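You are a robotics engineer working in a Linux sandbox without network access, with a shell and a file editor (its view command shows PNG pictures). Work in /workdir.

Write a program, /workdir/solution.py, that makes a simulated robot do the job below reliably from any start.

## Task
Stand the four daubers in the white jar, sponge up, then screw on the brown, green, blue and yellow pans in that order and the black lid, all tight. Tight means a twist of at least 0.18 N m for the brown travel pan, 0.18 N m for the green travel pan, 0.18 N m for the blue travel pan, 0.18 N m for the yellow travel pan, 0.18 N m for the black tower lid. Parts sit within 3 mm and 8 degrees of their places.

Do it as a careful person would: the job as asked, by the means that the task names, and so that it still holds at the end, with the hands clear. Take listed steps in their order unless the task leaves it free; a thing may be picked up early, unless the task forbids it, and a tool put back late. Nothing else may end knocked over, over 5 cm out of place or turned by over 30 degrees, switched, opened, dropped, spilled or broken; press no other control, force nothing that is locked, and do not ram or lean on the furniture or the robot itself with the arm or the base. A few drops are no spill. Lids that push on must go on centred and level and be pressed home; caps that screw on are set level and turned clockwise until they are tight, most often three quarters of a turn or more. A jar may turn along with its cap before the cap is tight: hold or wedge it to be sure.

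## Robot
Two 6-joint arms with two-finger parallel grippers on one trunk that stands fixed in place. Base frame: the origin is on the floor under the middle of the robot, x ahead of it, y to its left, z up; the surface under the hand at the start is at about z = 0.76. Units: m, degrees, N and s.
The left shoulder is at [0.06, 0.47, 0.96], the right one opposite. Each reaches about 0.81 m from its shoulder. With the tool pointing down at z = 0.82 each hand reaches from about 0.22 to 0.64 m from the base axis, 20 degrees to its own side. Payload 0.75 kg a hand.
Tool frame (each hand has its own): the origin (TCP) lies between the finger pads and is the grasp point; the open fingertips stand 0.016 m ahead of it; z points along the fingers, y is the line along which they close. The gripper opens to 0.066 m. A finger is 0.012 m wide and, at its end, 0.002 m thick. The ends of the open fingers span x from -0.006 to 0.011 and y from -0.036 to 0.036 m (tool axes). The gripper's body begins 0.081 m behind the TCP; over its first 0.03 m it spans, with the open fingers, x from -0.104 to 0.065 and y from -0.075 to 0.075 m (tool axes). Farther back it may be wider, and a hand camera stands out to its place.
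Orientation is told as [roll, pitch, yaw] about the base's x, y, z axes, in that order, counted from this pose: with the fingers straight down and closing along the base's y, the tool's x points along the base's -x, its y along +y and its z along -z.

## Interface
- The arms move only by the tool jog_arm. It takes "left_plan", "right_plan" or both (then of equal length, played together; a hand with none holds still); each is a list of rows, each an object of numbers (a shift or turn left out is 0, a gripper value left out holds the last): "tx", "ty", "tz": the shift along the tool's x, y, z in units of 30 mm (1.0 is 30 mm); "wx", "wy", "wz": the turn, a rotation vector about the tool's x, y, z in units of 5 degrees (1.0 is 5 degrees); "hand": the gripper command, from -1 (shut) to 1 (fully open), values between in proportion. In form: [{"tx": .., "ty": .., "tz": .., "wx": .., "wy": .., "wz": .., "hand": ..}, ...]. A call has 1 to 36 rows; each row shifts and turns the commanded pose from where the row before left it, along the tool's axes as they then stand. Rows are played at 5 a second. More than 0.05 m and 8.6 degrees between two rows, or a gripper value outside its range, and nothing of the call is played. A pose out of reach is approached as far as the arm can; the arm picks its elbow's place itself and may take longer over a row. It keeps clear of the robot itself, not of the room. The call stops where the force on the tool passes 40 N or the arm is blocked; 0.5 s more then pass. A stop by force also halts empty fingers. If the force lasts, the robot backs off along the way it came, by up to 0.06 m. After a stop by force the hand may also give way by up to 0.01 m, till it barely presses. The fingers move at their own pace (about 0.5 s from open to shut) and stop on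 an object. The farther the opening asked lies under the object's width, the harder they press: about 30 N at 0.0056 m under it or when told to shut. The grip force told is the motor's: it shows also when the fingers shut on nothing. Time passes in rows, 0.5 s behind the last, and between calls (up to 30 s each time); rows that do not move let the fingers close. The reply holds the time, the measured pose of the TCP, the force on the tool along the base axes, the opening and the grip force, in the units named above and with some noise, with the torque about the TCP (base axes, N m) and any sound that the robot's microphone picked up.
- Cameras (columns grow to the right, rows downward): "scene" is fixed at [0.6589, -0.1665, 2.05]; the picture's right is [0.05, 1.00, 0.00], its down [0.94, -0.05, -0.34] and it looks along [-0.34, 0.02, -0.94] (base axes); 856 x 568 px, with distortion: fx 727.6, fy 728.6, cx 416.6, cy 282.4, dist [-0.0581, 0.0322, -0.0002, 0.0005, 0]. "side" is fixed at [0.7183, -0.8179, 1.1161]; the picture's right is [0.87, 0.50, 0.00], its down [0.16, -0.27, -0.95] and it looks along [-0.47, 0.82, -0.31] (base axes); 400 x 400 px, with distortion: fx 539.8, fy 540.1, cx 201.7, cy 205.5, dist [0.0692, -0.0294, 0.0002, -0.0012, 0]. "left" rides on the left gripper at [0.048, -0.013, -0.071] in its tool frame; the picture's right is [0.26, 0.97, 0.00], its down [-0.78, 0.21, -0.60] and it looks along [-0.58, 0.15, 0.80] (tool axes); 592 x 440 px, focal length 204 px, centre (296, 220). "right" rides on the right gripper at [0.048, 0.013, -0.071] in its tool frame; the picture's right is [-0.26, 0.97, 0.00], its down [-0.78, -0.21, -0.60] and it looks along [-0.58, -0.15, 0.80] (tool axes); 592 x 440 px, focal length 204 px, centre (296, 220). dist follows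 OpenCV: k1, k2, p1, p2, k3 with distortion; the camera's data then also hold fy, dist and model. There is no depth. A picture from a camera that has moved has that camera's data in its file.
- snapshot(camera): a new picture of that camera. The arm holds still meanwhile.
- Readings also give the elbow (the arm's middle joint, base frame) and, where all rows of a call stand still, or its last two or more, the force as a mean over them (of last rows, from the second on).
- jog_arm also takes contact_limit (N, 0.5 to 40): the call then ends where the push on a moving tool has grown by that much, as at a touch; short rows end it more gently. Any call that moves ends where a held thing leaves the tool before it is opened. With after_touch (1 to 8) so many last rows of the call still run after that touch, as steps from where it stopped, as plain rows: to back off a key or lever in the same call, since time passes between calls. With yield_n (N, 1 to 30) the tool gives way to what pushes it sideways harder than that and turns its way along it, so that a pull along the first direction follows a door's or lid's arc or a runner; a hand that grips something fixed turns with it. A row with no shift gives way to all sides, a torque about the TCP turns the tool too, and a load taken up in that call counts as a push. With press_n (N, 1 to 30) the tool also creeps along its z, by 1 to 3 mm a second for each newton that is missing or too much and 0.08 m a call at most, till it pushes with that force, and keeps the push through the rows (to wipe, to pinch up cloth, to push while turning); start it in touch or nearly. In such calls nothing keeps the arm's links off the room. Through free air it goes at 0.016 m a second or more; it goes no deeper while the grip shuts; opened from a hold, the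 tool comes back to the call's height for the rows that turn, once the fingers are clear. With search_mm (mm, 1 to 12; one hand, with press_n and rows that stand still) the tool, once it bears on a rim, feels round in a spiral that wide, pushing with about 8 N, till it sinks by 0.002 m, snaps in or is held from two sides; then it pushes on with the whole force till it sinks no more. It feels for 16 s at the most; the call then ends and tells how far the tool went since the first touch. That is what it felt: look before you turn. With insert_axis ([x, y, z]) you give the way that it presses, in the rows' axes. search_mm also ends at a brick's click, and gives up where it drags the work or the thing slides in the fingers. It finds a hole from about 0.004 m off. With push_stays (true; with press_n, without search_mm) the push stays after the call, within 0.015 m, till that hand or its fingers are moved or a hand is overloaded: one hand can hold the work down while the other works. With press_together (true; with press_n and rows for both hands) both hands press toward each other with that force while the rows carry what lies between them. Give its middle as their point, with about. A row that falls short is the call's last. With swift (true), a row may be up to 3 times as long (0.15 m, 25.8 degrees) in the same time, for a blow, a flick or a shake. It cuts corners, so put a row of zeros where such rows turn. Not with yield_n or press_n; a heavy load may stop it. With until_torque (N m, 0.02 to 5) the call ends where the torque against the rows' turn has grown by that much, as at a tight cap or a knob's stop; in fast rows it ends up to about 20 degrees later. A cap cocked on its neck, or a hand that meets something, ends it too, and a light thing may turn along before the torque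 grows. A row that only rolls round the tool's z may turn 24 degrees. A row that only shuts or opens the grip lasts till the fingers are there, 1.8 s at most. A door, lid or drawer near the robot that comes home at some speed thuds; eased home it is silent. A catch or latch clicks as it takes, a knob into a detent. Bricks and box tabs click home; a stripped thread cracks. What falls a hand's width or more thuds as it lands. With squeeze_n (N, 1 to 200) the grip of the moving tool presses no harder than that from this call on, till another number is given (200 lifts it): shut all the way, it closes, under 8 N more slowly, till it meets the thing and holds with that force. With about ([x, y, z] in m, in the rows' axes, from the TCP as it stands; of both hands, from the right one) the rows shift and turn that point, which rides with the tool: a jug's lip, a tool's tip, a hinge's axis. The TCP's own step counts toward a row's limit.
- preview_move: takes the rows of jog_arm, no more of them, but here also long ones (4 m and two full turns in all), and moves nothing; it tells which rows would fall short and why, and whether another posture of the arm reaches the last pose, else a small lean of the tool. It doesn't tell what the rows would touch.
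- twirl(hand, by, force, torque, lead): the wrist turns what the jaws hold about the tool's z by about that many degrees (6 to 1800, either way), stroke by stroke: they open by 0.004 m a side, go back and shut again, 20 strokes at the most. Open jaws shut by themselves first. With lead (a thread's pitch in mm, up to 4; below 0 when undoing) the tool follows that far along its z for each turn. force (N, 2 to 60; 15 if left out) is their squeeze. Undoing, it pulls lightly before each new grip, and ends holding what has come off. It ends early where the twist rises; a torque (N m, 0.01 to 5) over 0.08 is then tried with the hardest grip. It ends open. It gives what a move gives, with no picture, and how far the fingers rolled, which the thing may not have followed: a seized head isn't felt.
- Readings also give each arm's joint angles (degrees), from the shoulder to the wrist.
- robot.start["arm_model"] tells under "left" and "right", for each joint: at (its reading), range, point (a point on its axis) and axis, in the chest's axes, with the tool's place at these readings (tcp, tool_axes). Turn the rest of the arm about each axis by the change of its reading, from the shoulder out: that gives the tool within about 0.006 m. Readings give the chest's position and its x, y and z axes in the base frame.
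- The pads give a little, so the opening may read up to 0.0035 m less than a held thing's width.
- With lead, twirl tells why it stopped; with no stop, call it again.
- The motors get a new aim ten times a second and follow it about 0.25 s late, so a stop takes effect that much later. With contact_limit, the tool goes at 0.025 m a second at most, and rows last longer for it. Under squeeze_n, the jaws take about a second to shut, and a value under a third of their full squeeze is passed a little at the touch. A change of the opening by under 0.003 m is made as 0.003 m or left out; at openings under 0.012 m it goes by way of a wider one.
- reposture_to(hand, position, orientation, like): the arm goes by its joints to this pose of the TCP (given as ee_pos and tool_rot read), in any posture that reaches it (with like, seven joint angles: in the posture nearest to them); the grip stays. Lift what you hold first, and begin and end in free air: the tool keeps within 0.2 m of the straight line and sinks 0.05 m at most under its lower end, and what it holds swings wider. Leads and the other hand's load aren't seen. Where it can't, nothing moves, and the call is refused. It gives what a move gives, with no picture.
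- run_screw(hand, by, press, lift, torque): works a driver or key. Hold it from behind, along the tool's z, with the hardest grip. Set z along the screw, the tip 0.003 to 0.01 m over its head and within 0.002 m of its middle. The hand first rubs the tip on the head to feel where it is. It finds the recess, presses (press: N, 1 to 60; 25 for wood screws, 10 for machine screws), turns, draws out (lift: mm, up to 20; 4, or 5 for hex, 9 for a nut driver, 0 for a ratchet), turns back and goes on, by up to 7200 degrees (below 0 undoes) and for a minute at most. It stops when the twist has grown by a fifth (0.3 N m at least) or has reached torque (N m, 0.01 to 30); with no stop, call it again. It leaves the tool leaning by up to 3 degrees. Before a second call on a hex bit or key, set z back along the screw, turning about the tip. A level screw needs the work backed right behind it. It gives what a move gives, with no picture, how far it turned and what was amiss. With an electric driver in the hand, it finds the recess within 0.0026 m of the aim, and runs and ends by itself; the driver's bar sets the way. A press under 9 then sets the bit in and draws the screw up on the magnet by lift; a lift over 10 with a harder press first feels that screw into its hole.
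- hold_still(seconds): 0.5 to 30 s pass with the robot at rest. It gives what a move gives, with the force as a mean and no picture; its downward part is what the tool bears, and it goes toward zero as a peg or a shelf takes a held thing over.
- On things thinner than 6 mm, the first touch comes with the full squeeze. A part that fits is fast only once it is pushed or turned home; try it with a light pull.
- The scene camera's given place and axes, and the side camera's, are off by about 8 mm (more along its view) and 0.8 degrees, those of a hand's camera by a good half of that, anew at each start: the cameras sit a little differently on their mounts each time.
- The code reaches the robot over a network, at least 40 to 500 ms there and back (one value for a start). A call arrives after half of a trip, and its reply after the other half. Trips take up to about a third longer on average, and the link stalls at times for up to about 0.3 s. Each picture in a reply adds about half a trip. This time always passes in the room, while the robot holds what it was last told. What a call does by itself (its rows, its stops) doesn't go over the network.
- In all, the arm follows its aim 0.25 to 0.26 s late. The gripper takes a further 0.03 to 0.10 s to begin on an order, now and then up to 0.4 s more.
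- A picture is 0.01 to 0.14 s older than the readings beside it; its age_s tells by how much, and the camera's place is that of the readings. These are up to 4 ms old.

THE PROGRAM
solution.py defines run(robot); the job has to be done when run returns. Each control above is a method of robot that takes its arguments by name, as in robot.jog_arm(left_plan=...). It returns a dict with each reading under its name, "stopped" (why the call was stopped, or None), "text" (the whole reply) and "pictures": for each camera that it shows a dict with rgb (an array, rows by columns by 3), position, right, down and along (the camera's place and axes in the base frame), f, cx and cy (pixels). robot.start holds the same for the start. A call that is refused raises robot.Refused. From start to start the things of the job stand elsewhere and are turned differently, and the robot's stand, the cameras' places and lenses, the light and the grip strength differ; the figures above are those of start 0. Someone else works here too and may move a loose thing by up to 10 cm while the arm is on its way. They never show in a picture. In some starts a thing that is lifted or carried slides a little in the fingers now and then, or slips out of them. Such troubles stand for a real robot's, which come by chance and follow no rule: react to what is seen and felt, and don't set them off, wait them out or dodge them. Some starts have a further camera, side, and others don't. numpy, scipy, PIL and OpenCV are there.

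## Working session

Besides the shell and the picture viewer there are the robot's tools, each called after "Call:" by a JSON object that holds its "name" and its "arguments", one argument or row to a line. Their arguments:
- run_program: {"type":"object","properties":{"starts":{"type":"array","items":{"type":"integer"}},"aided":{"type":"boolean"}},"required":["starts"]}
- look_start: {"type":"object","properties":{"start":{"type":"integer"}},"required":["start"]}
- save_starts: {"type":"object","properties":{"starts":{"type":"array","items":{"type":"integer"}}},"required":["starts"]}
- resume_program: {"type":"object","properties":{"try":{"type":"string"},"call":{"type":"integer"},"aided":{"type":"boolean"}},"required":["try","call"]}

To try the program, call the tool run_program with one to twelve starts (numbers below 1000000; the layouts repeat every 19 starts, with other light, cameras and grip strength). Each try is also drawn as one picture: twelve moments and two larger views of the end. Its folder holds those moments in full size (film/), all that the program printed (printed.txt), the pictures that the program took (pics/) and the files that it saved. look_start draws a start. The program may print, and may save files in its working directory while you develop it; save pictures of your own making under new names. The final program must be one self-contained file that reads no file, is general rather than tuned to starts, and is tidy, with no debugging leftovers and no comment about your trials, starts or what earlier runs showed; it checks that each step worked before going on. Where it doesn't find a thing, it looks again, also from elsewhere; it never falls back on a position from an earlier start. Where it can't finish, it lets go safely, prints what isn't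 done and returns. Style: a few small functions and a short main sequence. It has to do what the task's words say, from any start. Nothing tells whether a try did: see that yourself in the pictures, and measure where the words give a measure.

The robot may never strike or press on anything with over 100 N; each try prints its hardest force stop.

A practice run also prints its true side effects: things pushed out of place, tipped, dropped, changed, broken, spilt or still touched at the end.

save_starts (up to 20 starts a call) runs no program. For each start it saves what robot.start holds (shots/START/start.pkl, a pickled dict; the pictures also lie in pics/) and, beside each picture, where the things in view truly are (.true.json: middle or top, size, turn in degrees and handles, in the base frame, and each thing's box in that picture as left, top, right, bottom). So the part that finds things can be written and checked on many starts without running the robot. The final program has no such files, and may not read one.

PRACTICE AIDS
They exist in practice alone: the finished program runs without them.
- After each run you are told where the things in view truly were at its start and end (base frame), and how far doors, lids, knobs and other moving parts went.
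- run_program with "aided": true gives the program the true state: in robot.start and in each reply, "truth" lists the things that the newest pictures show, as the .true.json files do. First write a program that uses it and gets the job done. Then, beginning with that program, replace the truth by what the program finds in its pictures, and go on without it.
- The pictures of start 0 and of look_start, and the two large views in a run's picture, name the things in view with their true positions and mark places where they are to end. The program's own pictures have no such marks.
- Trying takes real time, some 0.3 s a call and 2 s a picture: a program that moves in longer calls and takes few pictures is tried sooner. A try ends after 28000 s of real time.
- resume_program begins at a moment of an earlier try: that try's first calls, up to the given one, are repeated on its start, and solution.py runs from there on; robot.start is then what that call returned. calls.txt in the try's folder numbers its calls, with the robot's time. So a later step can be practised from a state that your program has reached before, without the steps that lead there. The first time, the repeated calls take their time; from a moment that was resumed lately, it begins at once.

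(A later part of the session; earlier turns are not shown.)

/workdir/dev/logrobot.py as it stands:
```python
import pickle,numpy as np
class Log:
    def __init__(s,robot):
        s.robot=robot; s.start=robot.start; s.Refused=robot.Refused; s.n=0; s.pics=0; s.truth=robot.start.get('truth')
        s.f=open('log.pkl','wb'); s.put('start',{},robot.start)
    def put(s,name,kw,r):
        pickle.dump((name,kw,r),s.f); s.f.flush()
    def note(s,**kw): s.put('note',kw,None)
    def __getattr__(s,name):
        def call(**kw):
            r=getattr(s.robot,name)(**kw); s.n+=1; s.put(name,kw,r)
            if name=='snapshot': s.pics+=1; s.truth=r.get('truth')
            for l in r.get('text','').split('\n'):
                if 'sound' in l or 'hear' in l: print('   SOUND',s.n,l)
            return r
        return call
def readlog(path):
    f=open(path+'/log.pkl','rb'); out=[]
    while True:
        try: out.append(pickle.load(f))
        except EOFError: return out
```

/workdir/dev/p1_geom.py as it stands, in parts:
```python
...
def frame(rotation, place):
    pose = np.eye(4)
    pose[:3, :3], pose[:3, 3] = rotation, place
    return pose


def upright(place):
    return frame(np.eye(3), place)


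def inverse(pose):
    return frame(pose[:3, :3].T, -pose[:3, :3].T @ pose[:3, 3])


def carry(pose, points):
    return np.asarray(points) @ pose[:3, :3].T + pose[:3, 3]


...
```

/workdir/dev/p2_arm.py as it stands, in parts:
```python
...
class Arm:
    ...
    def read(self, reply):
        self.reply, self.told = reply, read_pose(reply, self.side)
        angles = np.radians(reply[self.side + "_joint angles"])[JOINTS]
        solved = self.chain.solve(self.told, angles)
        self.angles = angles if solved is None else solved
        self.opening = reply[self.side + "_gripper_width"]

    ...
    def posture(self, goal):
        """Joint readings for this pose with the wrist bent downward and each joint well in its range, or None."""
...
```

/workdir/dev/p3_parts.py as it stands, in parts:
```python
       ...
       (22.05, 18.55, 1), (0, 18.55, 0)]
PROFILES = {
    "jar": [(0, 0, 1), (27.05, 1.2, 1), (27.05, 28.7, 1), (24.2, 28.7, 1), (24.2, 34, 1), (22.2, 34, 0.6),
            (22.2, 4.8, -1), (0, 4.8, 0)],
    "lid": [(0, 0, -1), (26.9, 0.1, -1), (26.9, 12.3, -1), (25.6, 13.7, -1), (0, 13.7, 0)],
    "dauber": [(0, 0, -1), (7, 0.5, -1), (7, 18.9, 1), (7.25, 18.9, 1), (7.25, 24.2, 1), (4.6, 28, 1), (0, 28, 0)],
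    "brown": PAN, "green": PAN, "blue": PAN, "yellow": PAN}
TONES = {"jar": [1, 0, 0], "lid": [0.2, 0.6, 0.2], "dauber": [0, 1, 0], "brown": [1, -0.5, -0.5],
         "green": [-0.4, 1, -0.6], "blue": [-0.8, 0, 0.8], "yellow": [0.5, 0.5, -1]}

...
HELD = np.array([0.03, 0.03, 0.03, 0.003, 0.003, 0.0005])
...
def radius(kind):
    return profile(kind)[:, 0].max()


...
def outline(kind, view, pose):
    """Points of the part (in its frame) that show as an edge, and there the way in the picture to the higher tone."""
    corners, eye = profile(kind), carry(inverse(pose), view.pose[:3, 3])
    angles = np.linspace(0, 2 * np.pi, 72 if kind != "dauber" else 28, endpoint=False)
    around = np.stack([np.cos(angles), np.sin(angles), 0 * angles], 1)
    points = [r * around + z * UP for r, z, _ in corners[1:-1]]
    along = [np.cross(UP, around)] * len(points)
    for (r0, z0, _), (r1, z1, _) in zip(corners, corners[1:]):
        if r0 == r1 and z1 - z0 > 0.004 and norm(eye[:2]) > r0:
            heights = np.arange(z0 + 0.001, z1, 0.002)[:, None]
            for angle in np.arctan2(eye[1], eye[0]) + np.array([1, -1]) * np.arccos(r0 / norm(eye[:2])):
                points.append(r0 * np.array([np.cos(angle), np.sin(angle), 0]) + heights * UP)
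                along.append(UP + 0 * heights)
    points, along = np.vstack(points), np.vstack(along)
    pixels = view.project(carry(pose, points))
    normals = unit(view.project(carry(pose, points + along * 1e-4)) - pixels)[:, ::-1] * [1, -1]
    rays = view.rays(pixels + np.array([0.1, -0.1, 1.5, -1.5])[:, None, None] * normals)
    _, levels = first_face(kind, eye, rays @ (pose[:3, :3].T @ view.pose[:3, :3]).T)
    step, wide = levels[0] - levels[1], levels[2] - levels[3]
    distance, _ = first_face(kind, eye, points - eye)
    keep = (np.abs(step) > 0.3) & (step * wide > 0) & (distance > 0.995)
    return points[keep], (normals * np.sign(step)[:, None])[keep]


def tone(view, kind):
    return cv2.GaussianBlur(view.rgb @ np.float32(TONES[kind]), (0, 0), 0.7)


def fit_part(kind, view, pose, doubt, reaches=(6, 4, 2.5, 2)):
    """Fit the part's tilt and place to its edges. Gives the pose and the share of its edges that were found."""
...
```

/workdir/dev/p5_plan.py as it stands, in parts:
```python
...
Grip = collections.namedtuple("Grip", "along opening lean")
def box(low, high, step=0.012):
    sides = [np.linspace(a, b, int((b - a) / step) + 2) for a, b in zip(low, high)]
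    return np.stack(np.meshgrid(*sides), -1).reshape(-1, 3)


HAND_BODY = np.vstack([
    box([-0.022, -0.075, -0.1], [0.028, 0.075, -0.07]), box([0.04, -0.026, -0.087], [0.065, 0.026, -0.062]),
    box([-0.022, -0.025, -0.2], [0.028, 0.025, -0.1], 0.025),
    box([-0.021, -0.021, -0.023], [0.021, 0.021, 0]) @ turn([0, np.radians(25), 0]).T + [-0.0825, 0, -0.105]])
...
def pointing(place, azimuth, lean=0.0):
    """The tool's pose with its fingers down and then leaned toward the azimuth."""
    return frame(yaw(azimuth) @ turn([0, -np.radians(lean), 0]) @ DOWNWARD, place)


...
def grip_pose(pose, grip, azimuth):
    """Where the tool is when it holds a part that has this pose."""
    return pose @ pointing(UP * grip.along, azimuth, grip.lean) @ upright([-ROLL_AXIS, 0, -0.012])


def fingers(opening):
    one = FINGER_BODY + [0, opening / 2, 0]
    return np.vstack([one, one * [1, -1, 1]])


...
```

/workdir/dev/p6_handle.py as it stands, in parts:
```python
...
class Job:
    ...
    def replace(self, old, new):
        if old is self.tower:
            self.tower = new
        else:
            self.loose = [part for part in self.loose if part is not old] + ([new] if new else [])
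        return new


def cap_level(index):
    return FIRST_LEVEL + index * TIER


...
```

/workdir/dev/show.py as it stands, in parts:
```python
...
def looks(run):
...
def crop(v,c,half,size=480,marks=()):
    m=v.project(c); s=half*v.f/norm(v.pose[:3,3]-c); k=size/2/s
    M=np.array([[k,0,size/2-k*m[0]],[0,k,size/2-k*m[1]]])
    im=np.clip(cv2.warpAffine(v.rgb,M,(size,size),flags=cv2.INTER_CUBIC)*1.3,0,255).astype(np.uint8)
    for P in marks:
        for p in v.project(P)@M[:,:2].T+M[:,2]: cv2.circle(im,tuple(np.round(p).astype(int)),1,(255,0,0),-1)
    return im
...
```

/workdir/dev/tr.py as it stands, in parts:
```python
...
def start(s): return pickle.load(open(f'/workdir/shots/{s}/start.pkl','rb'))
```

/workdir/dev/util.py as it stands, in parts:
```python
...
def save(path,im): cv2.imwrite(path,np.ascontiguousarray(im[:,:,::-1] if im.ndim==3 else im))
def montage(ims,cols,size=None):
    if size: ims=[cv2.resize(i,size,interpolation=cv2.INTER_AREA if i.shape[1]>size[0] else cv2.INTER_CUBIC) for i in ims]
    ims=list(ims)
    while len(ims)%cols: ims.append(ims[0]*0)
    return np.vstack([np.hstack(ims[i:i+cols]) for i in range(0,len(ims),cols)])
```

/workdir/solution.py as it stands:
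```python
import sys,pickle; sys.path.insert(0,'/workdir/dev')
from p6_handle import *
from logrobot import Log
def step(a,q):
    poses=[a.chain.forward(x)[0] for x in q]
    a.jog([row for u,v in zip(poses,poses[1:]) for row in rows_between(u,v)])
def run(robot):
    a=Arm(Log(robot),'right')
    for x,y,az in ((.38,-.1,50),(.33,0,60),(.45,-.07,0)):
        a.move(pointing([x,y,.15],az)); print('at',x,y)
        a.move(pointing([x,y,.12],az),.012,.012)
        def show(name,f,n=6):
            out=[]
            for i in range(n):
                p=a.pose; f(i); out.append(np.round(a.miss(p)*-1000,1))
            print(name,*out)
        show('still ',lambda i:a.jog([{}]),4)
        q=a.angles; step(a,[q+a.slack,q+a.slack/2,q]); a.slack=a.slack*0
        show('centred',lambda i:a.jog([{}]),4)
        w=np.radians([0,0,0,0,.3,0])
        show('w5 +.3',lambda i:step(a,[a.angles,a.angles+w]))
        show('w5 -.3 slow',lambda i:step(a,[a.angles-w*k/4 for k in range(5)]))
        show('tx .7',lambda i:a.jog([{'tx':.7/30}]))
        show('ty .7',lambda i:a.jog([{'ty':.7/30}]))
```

```bash
cd /workdir/runs; ls 016_start1 014_start1; for r in 013_start1 014_start1 016_start1; do echo == $r; tail -n 32 $r/printed.txt | cut -c1-220; done
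```

```text
014_start1:
calls.txt
film
film.png
pics
printed.txt
solution.py

016_start1:
calls.txt
film
film.png
log.pkl
pics
printed.txt
solution.py
== 013_start1
start z 0.8153 yaw 29.7 Fz 12.0 0 Mz 0.09 jar 94.0 [0.395, -0.11] pan -12.0 [0.796, 0.816] rel 106.0 
ease z 0.8154 yaw 29.7 Fz 4.9 6.11 Mz 0.04 jar 94.0 [0.394, -0.111] pan -13.0 [0.797, 0.816] rel 107.0 
open z 0.8145 yaw 29.4 Fz 1.8 1.87 Mz 0.01 jar 94.0 [0.394, -0.111] pan -13.0 [0.797, 0.816] rel 107.0 
back z 0.8123 yaw 163.9 Fz 1.0 0 Mz -0.02 jar 94.0 [0.394, -0.111] pan -13.0 [0.797, 0.816] rel 107.0 
shut z 0.812 yaw 164.1 Fz 2.8 1.39 Mz 0.02 jar 94.0 [0.393, -0.113] pan -13.0 [0.797, 0.816] rel 107.0 
turn0 z 0.8121 yaw 154.8 Fz 2.7 1.48 Mz 0.05 jar 85.0 [0.392, -0.114] pan -22.0 [0.797, 0.816] rel 107.0 
turn0 z 0.8121 yaw 144.9 Fz 1.9 1.97 Mz 0.01 jar 75.0 [0.392, -0.113] pan -32.0 [0.797, 0.816] rel 107.0 
turn0 z 0.8122 yaw 134.6 Fz 2.5 2.41 Mz 0.08 jar 65.0 [0.392, -0.113] pan -42.0 [0.797, 0.816] rel 107.0 
turn12 z 0.8117 yaw 124.6 Fz 15.3 13.65 Mz 0.13 jar 55.0 [0.396, -0.112] pan -52.0 [0.797, 0.816] rel 107.0 
turn12 z 0.8115 yaw 114.8 Fz 11.6 10.82 Mz 0.11 jar 45.0 [0.397, -0.112] pan -62.0 [0.797, 0.816] rel 107.0 
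turn12 z 0.8115 yaw 104.3 Fz 12.2 11.66 Mz 0.15 jar 35.0 [0.397, -0.112] pan -72.0 [0.797, 0.816] rel 107.0 
turn12 z 0.8112 yaw 94.6 Fz 13.4 12.48 Mz 0.15 jar 25.0 [0.398, -0.111] pan -82.0 [0.797, 0.816] rel 107.0 
turn12 z 0.8113 yaw 84.7 Fz 11.5 12.13 Mz 0.16 jar 15.0 [0.398, -0.11] pan -92.0 [0.797, 0.816] rel 107.0 
turn12 z 0.8112 yaw 74.6 Fz 10.9 11.47 Mz 0.14 jar 5.0 [0.398, -0.11] pan -102.0 [0.797, 0.816] rel 107.0 
turn12 z 0.811 yaw 64.6 Fz 13.6 13.22 Mz 0.11 jar -5.0 [0.398, -0.109] pan -112.0 [0.797, 0.816] rel 107.0 
turn12 z 0.811 yaw 54.9 Fz 11.5 12.35 Mz 0.17 jar -14.0 [0.398, -0.109] pan -121.0 [0.797, 0.816] rel 107.0 
turn12 z 0.811 yaw 44.6 Fz 13.2 13.03 Mz 0.14 jar -24.0 [0.399, -0.109] pan -132.0 [0.797, 0.816] rel 108.0 
turn12 z 0.8109 yaw 34.9 Fz 12.4 13.01 Mz 0.17 jar -34.0 [0.399, -0.109] pan -141.0 [0.797, 0.816] rel 107.0 
turn12 z 0.8107 yaw 24.6 Fz 12.9 12.32 Mz 0.14 jar -44.0 [0.399, -0.109] pan -152.0 [0.797, 0.816] rel 108.0 
turn12 z 0.8106 yaw 14.8 Fz 13.7 12.63 Mz 0.18 jar -54.0 [0.399, -0.109] pan -161.0 [0.797, 0.816] rel 107.0 
turn12 z 0.8105 yaw 4.7 Fz 12.3 12.06 Mz 0.16 jar -64.0 [0.399, -0.109] pan -172.0 [0.797, 0.816] rel 108.0 
turn12 z 0.8103 yaw -5.2 Fz 13.5 13.6 Mz 0.17 jar -74.0 [0.4, -0.11] pan 179.0 [0.797, 0.816] rel 107.0 
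turn12 z 0.8102 yaw -15.4 Fz 12.9 12.93 Mz 0.18 jar -84.0 [0.4, -0.11] pan 168.0 [0.797, 0.816] rel 108.0 
turn12 z 0.8102 yaw -25.5 Fz 12.9 12.89 Mz 0.15 jar -94.0 [0.4, -0.11] pan 158.0 [0.797, 0.816] rel 108.0 
undo z 0.8102 yaw -16.4 Fz 13.0 13.07 Mz -0.14 jar -85.0 [0.399, -0.11] pan 168.0 [0.797, 0.816] rel 107.0 
undo z 0.8101 yaw -6.7 Fz 13.2 13.11 Mz -0.16 jar -76.0 [0.399, -0.11] pan 177.0 [0.797, 0.816] rel 107.0 
undo z 0.81 yaw 3.5 Fz 13.4 12.93 Mz -0.1 jar -66.0 [0.399, -0.109] pan -173.0 [0.797, 0.816] rel 107.0 
undo z 0.81 yaw 13.3 Fz 13.4 13.37 Mz -0.12 jar -56.0 [0.399, -0.109] pan -163.0 [0.797, 0.816] rel 107.0 
== 014_start1
back z 0.8136 yaw 149.2 Fz -2.2 0 Mz -0.03 jar 102.0 [0.386, -0.109] pan -106.0 [0.796, 0.815] rel 208.0 
shut z 0.8143 yaw 149.2 Fz -0.6 -0.5 Mz 0.02 jar 100.0 [0.383, -0.115] pan -107.0 [0.796, 0.816] rel 207.0 
turn0 z 0.8146 yaw 139.8 Fz 0.3 0.29 Mz 0.04 jar 91.0 [0.383, -0.113] pan -117.0 [0.796, 0.816] rel 208.0 
turn0 z 0.8148 yaw 129.5 Fz 0.7 0.2 Mz 0.02 jar 81.0 [0.385, -0.112] pan -127.0 [0.796, 0.816] rel 208.0 
turn12 z 0.8133 yaw 119.6 Fz 10.4 7.34 Mz 0.09 jar 70.0 [0.39, -0.106] pan -139.0 [0.796, 0.815] rel 209.0 
turn12 z 0.8132 yaw 109.6 Fz 13.4 12.82 Mz 0.13 jar 63.0 [0.393, -0.104] pan -149.0 [0.796, 0.815] rel 212.0 
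turn12 z 0.8131 yaw 99.7 Fz 12.4 12.19 Mz 0.13 jar 56.0 [0.395, -0.103] pan -159.0 [0.796, 0.815] rel 215.0 
turn12 z 0.8127 yaw 89.5 Fz 12.0 12.42 Mz 0.14 jar 49.0 [0.397, -0.102] pan -169.0 [0.796, 0.815] rel 218.0 
turn12 z 0.8126 yaw 79.3 Fz 13.7 13.35 Mz 0.08 jar 43.0 [0.398, -0.102] pan -179.0 [0.796, 0.815] rel 222.0 
turn12 z 0.8127 yaw 69.4 Fz 14.6 12.81 Mz 0.07 jar 38.0 [0.4, -0.102] pan 171.0 [0.795, 0.815] rel 227.0 
turn12 z 0.8127 yaw 59.6 Fz 12.1 11.83 Mz 0.11 jar 31.0 [0.401, -0.102] pan 161.0 [0.795, 0.815] rel 230.0 
turn12 z 0.8126 yaw 49.5 Fz 12.7 12.92 Mz 0.1 jar 21.0 [0.403, -0.103] pan 151.0 [0.795, 0.815] rel 230.0 
turn12 z 0.8126 yaw 39.7 Fz 12.0 11.88 Mz 0.1 jar 11.0 [0.405, -0.104] pan 141.0 [0.795, 0.815] rel 230.0 
turn12 z 0.8127 yaw 29.6 Fz 12.9 12.96 Mz 0.13 jar 1.0 [0.406, -0.105] pan 131.0 [0.795, 0.815] rel 230.0 
turn12 z 0.8125 yaw 19.8 Fz 14.6 13.33 Mz 0.09 jar -9.0 [0.408, -0.106] pan 121.0 [0.795, 0.815] rel 230.0 
turn12 z 0.8127 yaw 9.8 Fz 12.8 12.95 Mz 0.15 jar -19.0 [0.409, -0.108] pan 111.0 [0.795, 0.815] rel 230.0 
turn12 z 0.8127 yaw -0.4 Fz 14.3 12.2 Mz 0.17 jar -29.0 [0.409, -0.111] pan 101.0 [0.795, 0.815] rel 230.0 
turn12 z 0.8126 yaw -10.4 Fz 12.7 12.14 Mz 0.14 jar -39.0 [0.41, -0.113] pan 91.0 [0.795, 0.815] rel 230.0 
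turn12 z 0.8129 yaw -20.5 Fz 12.5 13.0 Mz 0.15 jar -49.0 [0.411, -0.115] pan 81.0 [0.795, 0.816] rel 230.0 
turn12 z 0.8125 yaw -30.6 Fz 13.2 11.84 Mz 0.15 jar -59.0 [0.41, -0.118] pan 71.0 [0.795, 0.815] rel 230.0 
turn20 z 0.8116 yaw -40.9 Fz 19.7 17.76 Mz 0.1 jar -66.0 [0.41, -0.118] pan 63.0 [0.795, 0.815] rel 231.0 
turn20 z 0.8115 yaw -50.2 Fz 21.2 20.05 Mz 0.13 jar -74.0 [0.409, -0.116] pan 55.0 [0.795, 0.815] rel 231.0 
turn20 z 0.8113 yaw -60.4 Fz 21.3 20.78 Mz 0.12 jar -83.0 [0.408, -0.116] pan 46.0 [0.795, 0.815] rel 231.0 
turn20 z 0.8099 yaw -70.0 Fz 20.1 19.83 Mz 0.21 jar -94.0 [0.406, -0.117] pan 41.0 [0.795, 0.815] rel 225.0 
undo z 0.8095 yaw -61.1 Fz 21.4 20.88 Mz -0.08 jar -90.0 [0.408, -0.116] pan 50.0 [0.795, 0.815] rel 220.0 
undo z 0.8094 yaw -50.9 Fz 21.7 21.28 Mz -0.07 jar -86.0 [0.409, -0.115] pan 61.0 [0.795, 0.815] rel 213.0 
undo z 0.8091 yaw -41.1 Fz 20.7 20.36 Mz -0.05 jar -79.0 [0.411, -0.113] pan 71.0 [0.795, 0.815] rel 210.0 
== 016_start1
  move [-0.7  1.3 -3.3] [2.5 0.8 1.5] [ 0.4 -0.8  2.3] [-1.  -0.1  0.1]
    z 88.0 xy [ 7.6 43.3] rot [-5.1, -76.4, -81.9] F [-0.1, -1.1, -3.0] M [-0.06, 0.01, -0.04] w 0.066 0.0 
look near  [-0.8  1.4  0.2] [-0.3 -0.2  0.3]
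  move [-1.1 -1.6  0.6] [-1.5 -0.9  0.7]
    z 71.9 xy [  8.2 -14. ] rot [-6.4, -75.7, -81.2] F [-5.0, 7.1, 1.1] M [-0.68, -0.57, 0.35] w 0.066 0.1 
look at  [ 1.  -0.1  0.4] [ 0.   0.1 -0.1]
  hand 0.0526 30.4
    z 71.1 xy [ 12.1 -12.9] rot [-3.3, -75.4, -84.0] F [-3.0, 4.8, 0.6] M [-0.41, -0.95, 0.65] w 0.0526 30.4 
    z 107.8 xy [  7.8 -19. ] rot [3.3, -1.1, 66.6] F [-2.4, -0.7, -0.9] M [-0.02, 0.04, -0.05] w 0.0525 30.0 
calls 79
Mz 0.2 -0.06 yaw 61.2 [-3.4, -75.4, -83.9] None []      rel 195.0 low -148.0 1 [ 12.5 -29.8  74. ] top 17.0 1 [ 12.5 -28.8  96. ]
Mz 0.18 -0.13 yaw 56.3 [-3.8, -75.5, -83.6] None []      rel 199.0 low -148.0 2 [ 11.5 -29.8  74. ] top 13.0 2 [ 12.5 -28.8  96. ]
Mz 0.31 -0.21 yaw 51.7 [-4.4, -75.5, -82.9] None []      rel 204.0 low -148.0 2 [ 11.5 -29.8  74. ] top 8.0 2 [ 12.5 -28.8  96. ]
Mz 0.4 -0.28 yaw 47.1 [-5.1, -75.5, -82.3] None []      rel 209.0 low -148.0 2 [ 11.5 -29.8  74. ] top 3.0 2 [ 11.5 -28.8  96. ]
Mz 0.39 -0.31 yaw 42.2 [-5.7, -75.5, -81.8] None []      rel 214.0 low -148.0 2 [ 11.5 -29.8  74. ] top -2.0 2 [ 11.5 -28.8  95. ]
Mz 0.89 -0.72 yaw 38.1 [-5.9, -75.5, -81.7] None []      rel 216.0 low -149.0 2 [ 10.5 -29.8  74. ] top -5.0 2 [ 11.5 -28.8  95. ]
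Mz 0.83 -0.73 yaw 33.0 [-6.0, -75.5, -81.6] None []      rel 216.0 low -151.0 3 [ 10.5 -28.8  74. ] top -7.0 3 [ 11.5 -27.8  95. ]
Mz 0.64 -0.52 yaw 27.8 [-6.1, -75.5, -81.5] None []      rel 216.0 low -151.0 3 [ 10.5 -28.8  73. ] top -7.0 3 [ 11.5 -27.8  95. ]
Mz 1.17 -1.15 yaw 24.0 [-8.0, -75.6, -79.8] None []      rel 216.0 low -151.0 3 [ 10.5 -28.8  73. ] top -7.0 3 [ 10.5 -27.8  95. ]
Mz 0.41 -0.45 yaw 17.0 [-8.6, -75.6, -78.9] None []      rel 216.0 low -158.0 3 [ 11.6 -31.8  73. ] top -14.0 3 [ 12.5 -30.8  95. ]
Mz 0.61 -0.53 yaw 12.3 [-8.4, -75.5, -79.0] None []      rel 217.0 low -162.0 3 [ 12.6 -32.8  73. ] top -19.0 3 [ 13.6 -31.8  95. ]
Mz 0.2 -0.21 yaw 6.2 [-8.4, -75.4, -78.6] None []      rel 217.0 low -168.0 3 [ 14.6 -34.8  73. ] top -25.0 3 [ 15.6 -34.7  94. ]
Mz 0.38 -0.2 yaw 1.2 [-8.3, -75.3, -78.5] None []      rel 217.0 low -173.0 3 [ 16.6 -36.7  72. ] top -30.0 3 [ 17.6 -35.7  94. ]
Mz 0.05 0.01 yaw -5.0 [-8.5, -75.2, -77.9] None []      rel 217.0 low -179.0 3 [ 21.7 -41.6  71. ] top -36.0 3 [ 22.7 -41.6  93. ]
Mz -0.1 0.14 yaw -10.4 [-8.8, -75.4, -77.6] None []      rel 215.0 low 174.0 3 [ 21.8 -43.6  71. ] top -41.0 3 [ 22.7 -42.6  93. ]
Mz -0.01 -0.02 yaw -15.4 [-8.8, -74.8, -77.7] stopped in row 3 (left hand): the held thing left the tool; the commanded pose is now the measured one []      rel 215.0 low 168.0 4 [ 27.8 -47.5  70. ] top -47.0 4 [ 26.8 -4
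Mz 0.06 0.02 yaw -20.1 [-8.7, -75.1, -77.7] None []      rel 214.0 low 163.0 4 [ 27.8 -47.5  70. ] top -51.0 4 [ 27.8 -46.5  91. ]
Mz 0.08 0.05 yaw -25.2 [-8.7, -75.1, -77.6] None []      rel 214.0 low 158.0 4 [ 27.8 -47.5  70. ] top -56.0 4 [ 26.8 -45.5  91. ]
Mz 0.05 0.05 yaw -30.1 [-8.7, -75.1, -77.6] None []      rel 214.0 low 153.0 4 [ 26.8 -47.5  70. ] top -61.0 4 [ 26.8 -45.5  91. ]
Mz 0.03 0.05 yaw -35.4 [-8.7, -75.1, -77.6] None []      rel 215.0 low 148.0 4 [ 27.8 -47.5  70. ] top -67.0 4 [ 26.8 -45.5  91. ]
Mz 0.02 0.01 yaw -40.2 [-8.7, -75.1, -77.6] None []      rel 214.0 low 143.0 4 [ 27.8 -47.5  69. ] top -71.0 4 [ 26.8 -46.5  90. ]
Mz 0.0 0.02 yaw -45.3 [-8.7, -75.1, -77.6] None []      rel 214.0 low 138.0 4 [ 27.8 -47.5  68. ] top -76.0 4 [ 26.8 -46.5  89. ]
```

```bash
cd /workdir/runs; cat 019_start1/printed.txt | cut -c1-200; cd ../dev; python show.py 019_start1 10:.03:.015 11:.03:.015 12:.03:.015 17:.03:.015 11 12
```

```text
calibrated left 3 3 [-0.6 -5.2  1.9] [ 0.   0.1 -0.  -2.8  0.3 -0.5  0.  -0.1  0.2] [-5.2 -7.2 -1. ]
calibrated right 3 3 [-4.2 -2.3  7.5] [ 0.2 -0.2 -0.2 -3.7  0.5 -1.4 -0.1 -0.1  0.7] [-2.4  6.3 -2.1]
survey jar[  7 -22] dau[68 34] dau[-58  94] dau[138  36] dau[  41 -129] bro[ -82 -153] gre[-33 220] blu[100 -54] yel[ 82 104] lid[  38 -211] {}
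   look 9 [-3.9  0.8 -1.7]
   seen dauber [68.1 33.6 -0. ] tilt [0. 0.] moved [ 0.  -0.1 -0. ]
   move 1.2 [ 0.2  0.8 -2. ] [-0.1  0.8  0.8]
   move 5.0 [-1.3 -1.2 -2. ]
   move 1.0 [ 0.7 -0.6  1.9] [0.5 0.1 0.8]
   grip 0.0137 14.0
   move 8.0 [0.2 0.  3.2]
   look 10 [-0.1 -0.1 -0.2]
   load [ 1.5  0.6 32.1] tilt [ 1.  -0.9] was [ 2.8  0.1 32.1] tilt [ 0.1 -0.2] q 0.48
   load [ 0.4  0.3 35.2] tilt [ 0.5 -0.9] was [ 2.8  0.1 32.1] tilt [ 0.1 -0.2] q 0.51
   seen jar [  7.2 -22.2  -0.1] tilt [ 0.1 -0.1] moved [ 0.3  0.1 -0.1]
divider (9.0, 0.452428936958313) true 8.0
   move 2.0 [-1.3  1.  -0.8]
   look 11 [ 0.  -0.  -0.1]
   load [-1.  -0.1 35.3] tilt [ 3.7 -1.2] was [ 0.4  0.3 35.2] tilt [ 0.5 -0.9] q 0.62
jar again [-0.   0.1  0.1] 0.841354250907898
tips 0.019334520367241335
   move 0.8 [-1.4  0.4 -0.1] [ 0.6 -0.2 -0.7]
   move 0.6 [-0.2 -0.8  1.3] [1.6 1.3 1.3] [-2.3 -4.1 -3.1] [0.7 2.4 1.6] [0.6 1.  1.3] [-0.2 -0.8  0.2] [-0.3 -0.9 -1.9] [0.2 0.7 1.2]
   move 0.8 [ 0.1 -0.3 -2. ] [0.3 0.  0.7]
   look 12 [0.1 0.3 0.3]
[ 14.7 -11.6  15.4] tilt [ 0.3 -0. ] [ 15.2 -11.4  -0.1]
   move 8.0 [-0.3  1.4 -0.6]
   look 13 [ 0.1 -0.2 -0.4]
   TRUE white dauber jar [  5.4 -21.9  17. ] 98.0 0
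   TRUE dauber [ 11.2 -10.8  18. ] 169.0 0
   TRUE dauber [  41.3 -129.3   14. ] 116.0 0
   TRUE dauber [-58.6  94.   14. ] -98.0 0
   TRUE dauber [137.4  36.4   8. ] -7.0 0
survey jar[  5 -22] dau[-58  94] dau[138  36] dau[  41 -129] bro[ -82 -153] gre[-33 220] blu[100 -54] yel[ 82 104] lid[  38 -211] {}
   look 16 [-0.3  0.5  0.5]
   seen dauber [  41.2 -129.3    0. ] tilt [0. 0.] moved [-0. -0.  0.]
   move 1.2 [-2.4 -1.1 -0.3] [ 0.5 -0.3  0.3]
   move 5.0 [ 1.   0.1 -2. ]
   move 1.0 [-1.9 -0.7 -0.3] [ 1.7  0.3 -0.1] [-0.2 -0.6  0.9]
   grip 0.0138 14.4
   move 8.0 [0.9 0.5 0.6]
   look 17 [ 0.2 -0.3 -0.4]
   load [ 3.1  0.6 29.1] tilt [ 0.5 -0.6] was [ 4.1 -0.  29. ] tilt [-0.   0.1] q 0.35
   load [ 2.2  0.4 32.1] tilt [-0.1 -0.8] was [ 4.1 -0.  29. ] tilt [-0.   0.1] q 0.40
   load [ 1.4  0.2 35. ] tilt [-0.9 -0.8] was [ 4.1 -0.  29. ] tilt [-0.   0.1] q 0.43
Traceback (most recent call last):
  File "solution.py", line 14, in run
    travel(a,pointing(jar.foot+w*.018+UP*.1,az),job.others()); v=a.look(); check_load(a,v); jar=job.tower=seen_again(v,jar)
                                                                           ~~~~~~~~~~^^^^^
  File "/workdir/dev/p6_handle.py", line 142, in check_load
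    raise Trouble("the %s does not sit in the fingers as it should" % arm.load.kind)
p2_arm.Trouble: the dauber does not sit in the fingers as it should
```

View /tmp/a.png

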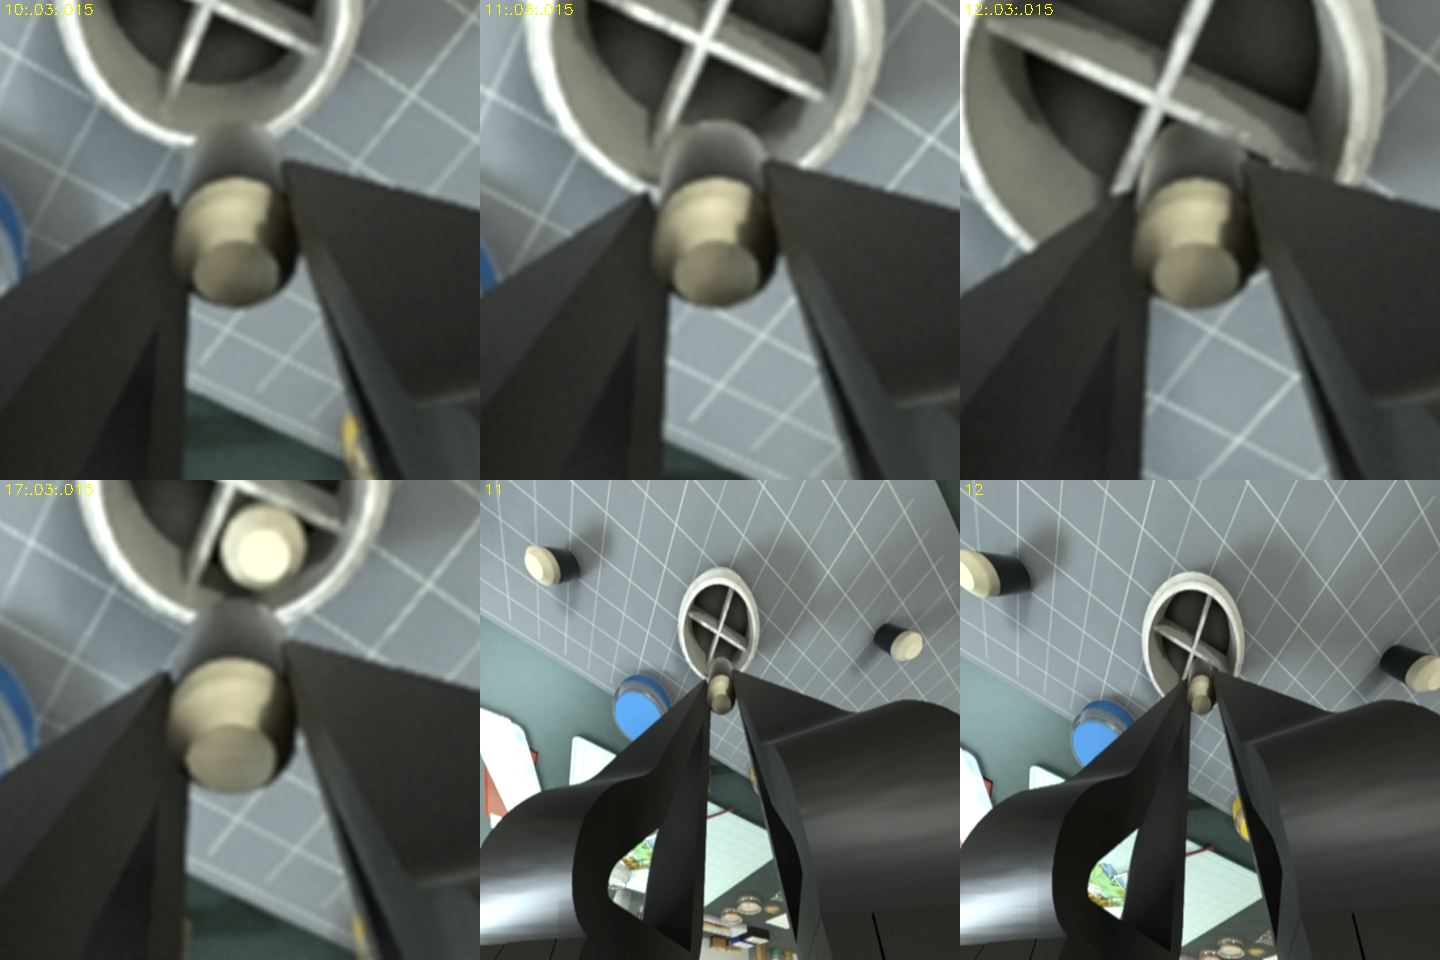

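```bash
cd /workdir/runs; cat 016_start1/solution.py; head -60 016_start1/printed.txt | cut -c1-200
```

```text
import sys,pickle; sys.path.insert(0,'/workdir/dev')
from exp import *
def run(robot):
    w=setup(robot,('left','right')); a,b=w.arms['right'],w.arms['left']
    jar,v=find(w,a,'jar',hz=.09)
    p,v=find(w,a,'brown'); d=heading(a,p[:3,3])
    mv(a,over(p[:3,3],.045,d,.003),.0015); mv(a,over(p[:3,3],.028,d,.003)); mv(a,over(p[:3,3],.0215,d,.003)); rd(a)
    hand(a,0); z0=a.pose[2,3]
    mv(a,over(p[:3,3],.07,d)); v=look(a,'held'); hp,q=fit_part('brown',[v],nudged(p,np.r_[0,0,0,0,0,a.pose[2,3]-z0])); held=inverse(a.pose)@hp; print('held',sh(held),q)
    d=heading(a,jar[:3,3])+150
    c=where(w,'jar'); u=np.array([np.cos(np.radians(d)),np.sin(np.radians(d)),0])
    mv(a,over(c+u*.045,.11,d)); v=look(a,'jar held'); c=where(w,'jar')
    jar,q=fit_part('jar',[v],frame(np.eye(3),[c[0],c[1],0]),(.01,.01,.02,.02,.0003)); print('jar',sh(jar),q)
    def tool(z):
        R=down(0,0,0,d)[:3,:3]; ax=R@held[:3,2]; R=turn(np.cross(ax,UP))@R
        return frame(R,np.r_[jar[:2,3],z]-R@held[:3,3])
    mv(a,tool(.06),.001); look(a,'above'); mv(a,tool(.045)); mv(a,tool(.037)); print(sh(a.pose@held))
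    a.jog([{}]*8,press_n=8,push_stays=True); rd(a,'press'); print(sh(a.pose@held)); rel(w,'brown')
    for i in range(5):
        spin(a,60,press_n=8,push_stays=True); rd(a,'turn'); rel(w,'brown')
    d=70; mv(a,nudged(a.pose,np.r_[0,0,0,0,0,.03])); rd(a,'lift'); rel(w,'brown')
    mv(a,tool(.085),.002); look(a,'up'); rel(w,'brown')
    c=carry(a.pose@held,[0,0,-.018]); print(c)
    def B(back): return down(*c,-90,75)@frame(np.eye(3),[-.003,0,-.008-back])
    mv(b,down(c[0],c[1]+.2,.2,-90)); print(np.degrees(b.posture(B(.07))))
    mv(b,nudged(B(.09),np.r_[0,0,0,0,0,.05])); rd(b); look(b,'far'); mv(b,B(.06),.002); rd(b); look(b,'near'); 
    mv(b,B(.0),.002); rd(b); look(b,'at'); hand(b,0); rd(b); rd(a); print('calls',w.robot.n)
    for i in range(22):
        spin(a,5); r=a.reply; print('Mz',r['right_moment'][2],r['left_moment'][2],'yaw',r['right_tool_rot'][2],r['left_tool_rot'],r['stopped'],[l for l in r['text'].split('\n') if 'sound' in l or 'hear' in l],end=''); rel(w,'brown')
mount [-0.6 -5.2  2. ]
True (np.float32(0.23975389), np.float32(0.16715644)) [ 0.8 -3.5 -3.8]
True (np.float32(0.1849055), np.float32(0.12843342)) [ 0.3 -0.6  0.3]
True (np.float32(0.13931419), np.float32(0.079608105)) [-0.1 -0.4 -0.3]
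mount [-4.2 -2.3  7.5]
True (np.float32(0.23383428), np.float32(0.1738525)) [-1.9 -2.8 -2.1]
True (np.float32(0.20659888), np.float32(0.13340484)) [-0.2  0.2  0.2]
True (np.float32(0.12041828), np.float32(0.07140735)) [ 0.3  0.1 -0. ]
look jar  [ 0.1 -0.9 -0.8] [-0.   0.2  0.1]
found jar [  7.1 -22.1  -0.1] tilt [ 0.3 -0.2] 0.93
look brown  [ 0.1 -0.3 -0. ] [-0.   0.1 -0. ]
found brown [ -81.7 -153.2    0.3] tilt [-0.8 -0.1] 1.0
  move [ 0.2 -0.3 -0.7]
  move [1.6 0.9 1.8]
  move [-0.6 -0.3 -0.4]
    z 21.9 xy [ -79.  -150.8] rot [2.3, -0.1, 39.9] F [-1.1, -0.7, 0.9] M [-0.04, 0.05, 0.04] w 0.066 0.0 
  hand 0.0525 29.7
  move [-1.9 -0.5 -0.1]
look held  [ 0.1 -0.3  0.2] [ 0.   0.1 -0. ]
held [ 3.   0.  22.3] tilt [ 0.5 -0. ] 0.8969072103500366
  move [ 2.4 -0.1 -0.6]
look jar held  [ 0.1 -0.2 -0.4] [-0.  -0.1  0.2]
jar [  7.1 -22.2   0.1] tilt [ 0.3 -0.1] 0.9756146669387817
  move [ 0.  -0.6  0.5]
look above  [ 0.4 -0.4 -0.5] [ 0.1 -0.1 -0.1]
  move [ 1.  -1.2  0.2]
  move [ 1.5  0.4 -0.3]
[  5.6 -22.6  37.3] tilt [0.1 0.1]
   press z 52.8 xy [  4.7 -22.2] rot [-3.2, -0.8, -166.2] F [-0.6, -0.2, 10.4] M [-0.35, 0.09, -0.02] w 0.0525 30.2 
[  7.9 -21.2  30.5] tilt [-0.3 -0.2]
      rel 306.0 low 97.0 0 [  7.4 -21.9  17. ] top 151.0 0 [  7.4 -21.9  41. ]
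   turn z 52.5 xy [  6.7 -20.8] rot [-1.3, -3.0, 134.3] F [-2.9, -4.1, 9.6] M [-0.22, 0.0, 0.11] w 0.0525 30.0 
      rel 1.0 low 92.0 1 [  9.4 -22.8  17. ] top 91.0 1 [  8.4 -22.9  41. ]
   turn z 52.3 xy [  9.5 -19.6] rot [2.0, -2.6, 74.1] F [-0.2, -0.8, 8.3] M [-0.27, 0.18, 0.12] w 0.0525 30.0 
      rel 59.0 low 90.0 1 [  9.4 -22.8  17. ] top 31.0 1 [  8.4 -22.9  40. ]
   turn z 51.1 xy [ 12.4 -21.7] rot [3.2, 0.4, 14.3] F [-0.2, -1.0, 10.4] M [-0.27, 0.13, 0.12] w 0.0525 30.3 
      rel 117.0 low 88.0 0 [  9.4 -22.8  17. ] top -29.0 0 [  9.4 -22.8  39. ]
   turn z 51.2 xy [ 12.4 -25. ] rot [1.2, 2.9, -45.5] F [2.2, 0.6, 8.5] M [-0.21, 0.02, 0.1] w 0.0525 30.0 
      rel 175.0 low 86.0 1 [  9.4 -22.8  17. ] top -89.0 1 [  9.4 -22.8  39. ]
   turn z 50.7 xy [ 11.1 -28.1] rot [-2.2, 2.3, -106.3] F [1.4, -0.8, 6.9] M [-0.08, 0.07, 0.13] w 0.0525 30.2 
      rel 193.0 low 44.0 0 [ 11.4 -24.8  17. ] top -149.0 1 [ 11.4 -24.8  39. ]
  move [3.5 0.3 9. ]
   lift z 71.7 xy [  7.7 -28.3] rot [-2.8, 1.6, -106.1] F [-0.1, -0.8, -4.3] M [0.0, -0.06, 0.02] w 0.0525 30.3 
      rel 193.0 low 44.0 1 [  8.5 -25.9  38. ] top -149.0 1 [  8.4 -24.9  60. ]
  move [ 2.9 -2.2 -0.3] [ 0.3 -0.6 -0.4]
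look up  [-0.2 -0.4  0.1] [0.2 0.1 0. ]
      rel 193.0 low -144.0 0 [  6.4 -21.9  74. ] top 23.0 0 [  6.4 -21.9  96. ]
[ 0.  -0.   0.1]
  move [-2.1 -4.4  6.1]
[  42.2   45.    92.2  115.1   50.6 -138.2]
  move [0.6 0.6 2.5]
    z 143.3 xy [ 6.1 71.5] rot [-11.0, -75.5, -77.6] F [4.9, -4.0, -3.6] M [-0.03, 0.07, -0.05] w 0.066 0.0 
look far  [ 1.6 -1.4 -0.4] [ 0.3  1.2 -0.6]
  move [-0.7  1.3 -3.3] [2.5 0.8 1.5] [ 0.4 -0.8  2.3] [-1.  -0.1  0.1]
    z 88.0 xy [ 7.6 43.3] rot [-5.1, -76.4, -81.9] F [-0.1, -1.1, -3.0] M [-0.06, 0.01, -0.04] w 0.066 0.0 
look near  [-0.8  1.4  0.2] [-0.3 -0.2  0.3]
  move [-1.1 -1.6  0.6] [-1.5 -0.9  0.7]
    z 71.9 xy [  8.2 -14. ] rot [-6.4, -75.7, -81.2] F [-5.0, 7.1, 1.1] M [-0.68, -0.57, 0.35] w 0.066 0.1 
look at  [ 1.  -0.1  0.4] [ 0.   0.1 -0.1]
  hand 0.0526 30.4
```

```bash
cd /workdir/dev; cat > t31.py <<'E'
from p6_handle import *; import pickle,glob
from scipy.spatial import cKDTree
class R: pass
r=R(); r.start=pickle.load(open('/workdir/shots/0/start.pkl','rb'))
L,Rr=Arm(r,'left'),Arm(r,'right')
def heading(arm,p):
    w=p-arm.shoulder; return np.degrees(np.arctan2(w[1],w[0]))
def hold(p,H,lean,back): return pointing(p,H,lean)@upright([-.003,0,-.006-back])
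for off,lean in ((35,82),(28,78)):
  print('off',off,'lean',lean)
  for x in (.28,.32,.36,.40,.44,.48):
    row=''
    for y in np.arange(-.35,.11,.05):
        p=np.array([x,y,.095]); H=heading(L,p)-off
        qs=[L.posture(hold(p,H,lean,b)) for b in (0,.1)]
        ok=all(q is not None for q in qs)
        row+=' %s'%('%3.0f/%3.0f/%3.0f'%tuple(np.degrees([qs[0][2],max(abs(qs[0][3]),abs(qs[1][3])),min(qs[0][4],qs[1][4])])) if ok else '     -     ')
    print(x,row)
# hand-hand gaps
A=np.vstack([HAND_BODY,fingers(.054),box([-.035,-.035,-.3],[.035,.035,-.2],.02)])
B=np.vstack([HAND_BODY,fingers(.066),box([-.035,-.035,-.3],[.035,.035,-.2],.02)])
for lean in (78,82,88):
 for k in (0,2,4):
  p=np.array([0,0,.095]); top=p+UP*(cap_level(k)-.014)
  t=cKDTree(carry(hold(p,0,lean,0),B))
  print(lean,k,'low %.0f'%(carry(hold(p,0,lean,0),B)[:,2].min()*1e3),[(d,int(1000*t.query(carry(grip_pose(upright(top),Grip(.0095,0,0),d),A))[0].min())) for d in range(-60,91,15)])
E
python t31.py
```

```text
off 35 lean 82
0.28       -           -           -       58/108/ 50  77/114/ 54  91/117/ 58 103/119/ 62 114/120/ 67 124/120/ 71 133/118/ 74
0.32       -           -           -       52/107/ 48  72/112/ 53  87/116/ 57  99/119/ 61 110/120/ 65 120/120/ 69 128/119/ 73
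0.36       -           -           -           -       66/110/ 51  81/115/ 55  94/118/ 59 105/119/ 63 115/120/ 67 124/120/ 70
0.4       -           -           -           -       58/108/ 49  75/113/ 53  88/117/ 57 100/119/ 61 109/120/ 65 118/120/ 68
0.44       -           -           -           -           -       67/110/ 51  81/115/ 55  93/118/ 59 103/119/ 62 112/120/ 66
0.48       -           -           -           -           -       57/108/ 49  73/112/ 53  86/116/ 56  96/118/ 60 105/119/ 63
off 28 lean 78
0.28       -           -           -       66/115/ 41  82/120/ 45  96/125/ 50 108/127/ 55 119/129/ 59 128/129/ 64 137/128/ 68
0.32       -           -           -       60/114/ 39  78/118/ 44  92/123/ 49 104/126/ 53 115/128/ 58 124/129/ 62 133/129/ 66
0.36       -           -           -       52/113/ 38  72/116/ 42  87/122/ 47  99/125/ 51 110/128/ 56 119/129/ 60 128/129/ 64
0.4       -           -           -           -       65/115/ 41  81/119/ 45  93/124/ 49 104/127/ 53 114/128/ 57 122/129/ 61
0.44       -           -           -           -       56/113/ 39  73/117/ 43  87/122/ 47  98/125/ 51 108/127/ 55 116/128/ 58
0.48       -           -           -           -           -       64/115/ 40  79/119/ 44  91/123/ 48 101/126/ 52 109/128/ 55
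78 0 low 48 [(-60, 5), (-45, 9), (-30, 5), (-15, 5), (0, 6), (15, 5), (30, 5), (45, 9), (60, 5), (75, 5), (90, 5)]
78 2 low 48 [(-60, 11), (-45, 16), (-30, 11), (-15, 11), (0, 17), (15, 11), (30, 11), (45, 16), (60, 11), (75, 10), (90, 11)]
78 4 low 48 [(-60, 25), (-45, 28), (-30, 30), (-15, 30), (0, 33), (15, 30), (30, 30), (45, 28), (60, 25), (75, 25), (90, 28)]
82 0 low 43 [(-60, 10), (-45, 9), (-30, 6), (-15, 6), (0, 7), (15, 6), (30, 6), (45, 9), (60, 10), (75, 9), (90, 12)]
82 2 low 43 [(-60, 18), (-45, 25), (-30, 21), (-15, 21), (0, 26), (15, 21), (30, 21), (45, 25), (60, 18), (75, 17), (90, 19)]
82 4 low 43 [(-60, 35), (-45, 38), (-30, 39), (-15, 39), (0, 42), (15, 39), (30, 39), (45, 38), (60, 35), (75, 35), (90, 38)]
88 0 low 35 [(-60, 12), (-45, 9), (-30, 8), (-15, 8), (0, 9), (15, 8), (30, 8), (45, 9), (60, 12), (75, 16), (90, 23)]
88 2 low 35 [(-60, 29), (-45, 30), (-30, 29), (-15, 31), (0, 33), (15, 31), (30, 29), (45, 30), (60, 29), (75, 32), (90, 34)]
88 4 low 35 [(-60, 50), (-45, 53), (-30, 54), (-15, 54), (0, 57), (15, 54), (30, 54), (45, 53), (60, 50), (75, 50), (90, 53)]
```

```bash
cd /workdir/dev; python - <<'E'
s=open('p3_parts.py').read()
s=s.replace('''PROFILES = {
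''','''SPONGE = [(7.25, 18.9, 1), (7.25, 24.2, 1), (4.6, 28, 1), (0, 28, 0)]
PROFILES = {
''')
s=s.replace('''    "dauber": [(0, 0, -1), (7, 0.5, -1), (7, 18.9, 1), (7.25, 18.9, 1), (7.25, 24.2, 1), (4.6, 28, 1), (0, 28, 0)],
''','''    "dauber": [(0, 0, -1), (7, 0.5, -1), (7, 18.9, 1)] + SPONGE,
    "sponge": [(0, 0, 0), (7, 0.5, 0), (7, 18.9, 1)] + SPONGE,
''')
s=s.replace('''"yellow": [0.5, 0.5, -1]}''','''"yellow": [0.5, 0.5, -1], "sponge": [1, 1, -2]}''')
s=s.replace('''    return cv2.GaussianBlur(view.rgb @ np.float32(TONES[kind]), (0, 0), 0.7)''','''    """The picture in the part's own tone. A sponge is often shaded, so it goes by its hue alone."""
    rgb = 100 * np.log(cv2.GaussianBlur(view.rgb, (0, 0), 0.7).clip(0) + 25) if kind == "sponge" else view.rgb
    return cv2.GaussianBlur(rgb @ np.float32(TONES[kind]), (0, 0), 0.7)''')
s=s.replace('72 if kind != "dauber" else 28','72 if radius(kind) > 0.01 else 28')
open('p3_parts.py','w').write(s)
E
cat > t32.py <<'E'
from show import *
V=looks('019_start1'); ims=[]
for n,was in ((10,[2.8,0,32.1]),(11,[2.8,0,32.1]),(12,[2.8,0,32.1]),(17,[4.1,0,29.])):
    v=V[n]; e=v.tool@frame(DOWNWARD,np.array(was)/1e3)
    p,q=fit_part('sponge',v,e,HELD,(8,5,3,2)); print(n,sh(inverse(v.tool)@p),was,q)
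    c=carry(v.tool,[0,0,.015]); ims.append(crop(v,c,.02,360,[carry(p,outline('sponge',v,p)[0])]))
    w=copy.copy(v); t=tone(v,'sponge'); w.rgb=np.dstack([t*2+80]*3); ims.append(crop(w,c,.02,360,[carry(e,outline('sponge',v,e)[0])]))
save('/tmp/a.png',montage(ims,4))
E
python t32.py
```

```text
10 [ 2.6  0.  32. ] tilt [ 0. -0.] [2.8, 0, 32.1] 1.0
11 [ 2.6  0.  32. ] tilt [ 0. -0.] [2.8, 0, 32.1] 1.0
12 [ 2.5 -0.1 32. ] tilt [-0.1 -0. ] [2.8, 0, 32.1] 1.0
17 [ 4.  -0.1 28.9] tilt [-0.1 -0. ] [4.1, 0, 29.0] 0.9333333373069763
```

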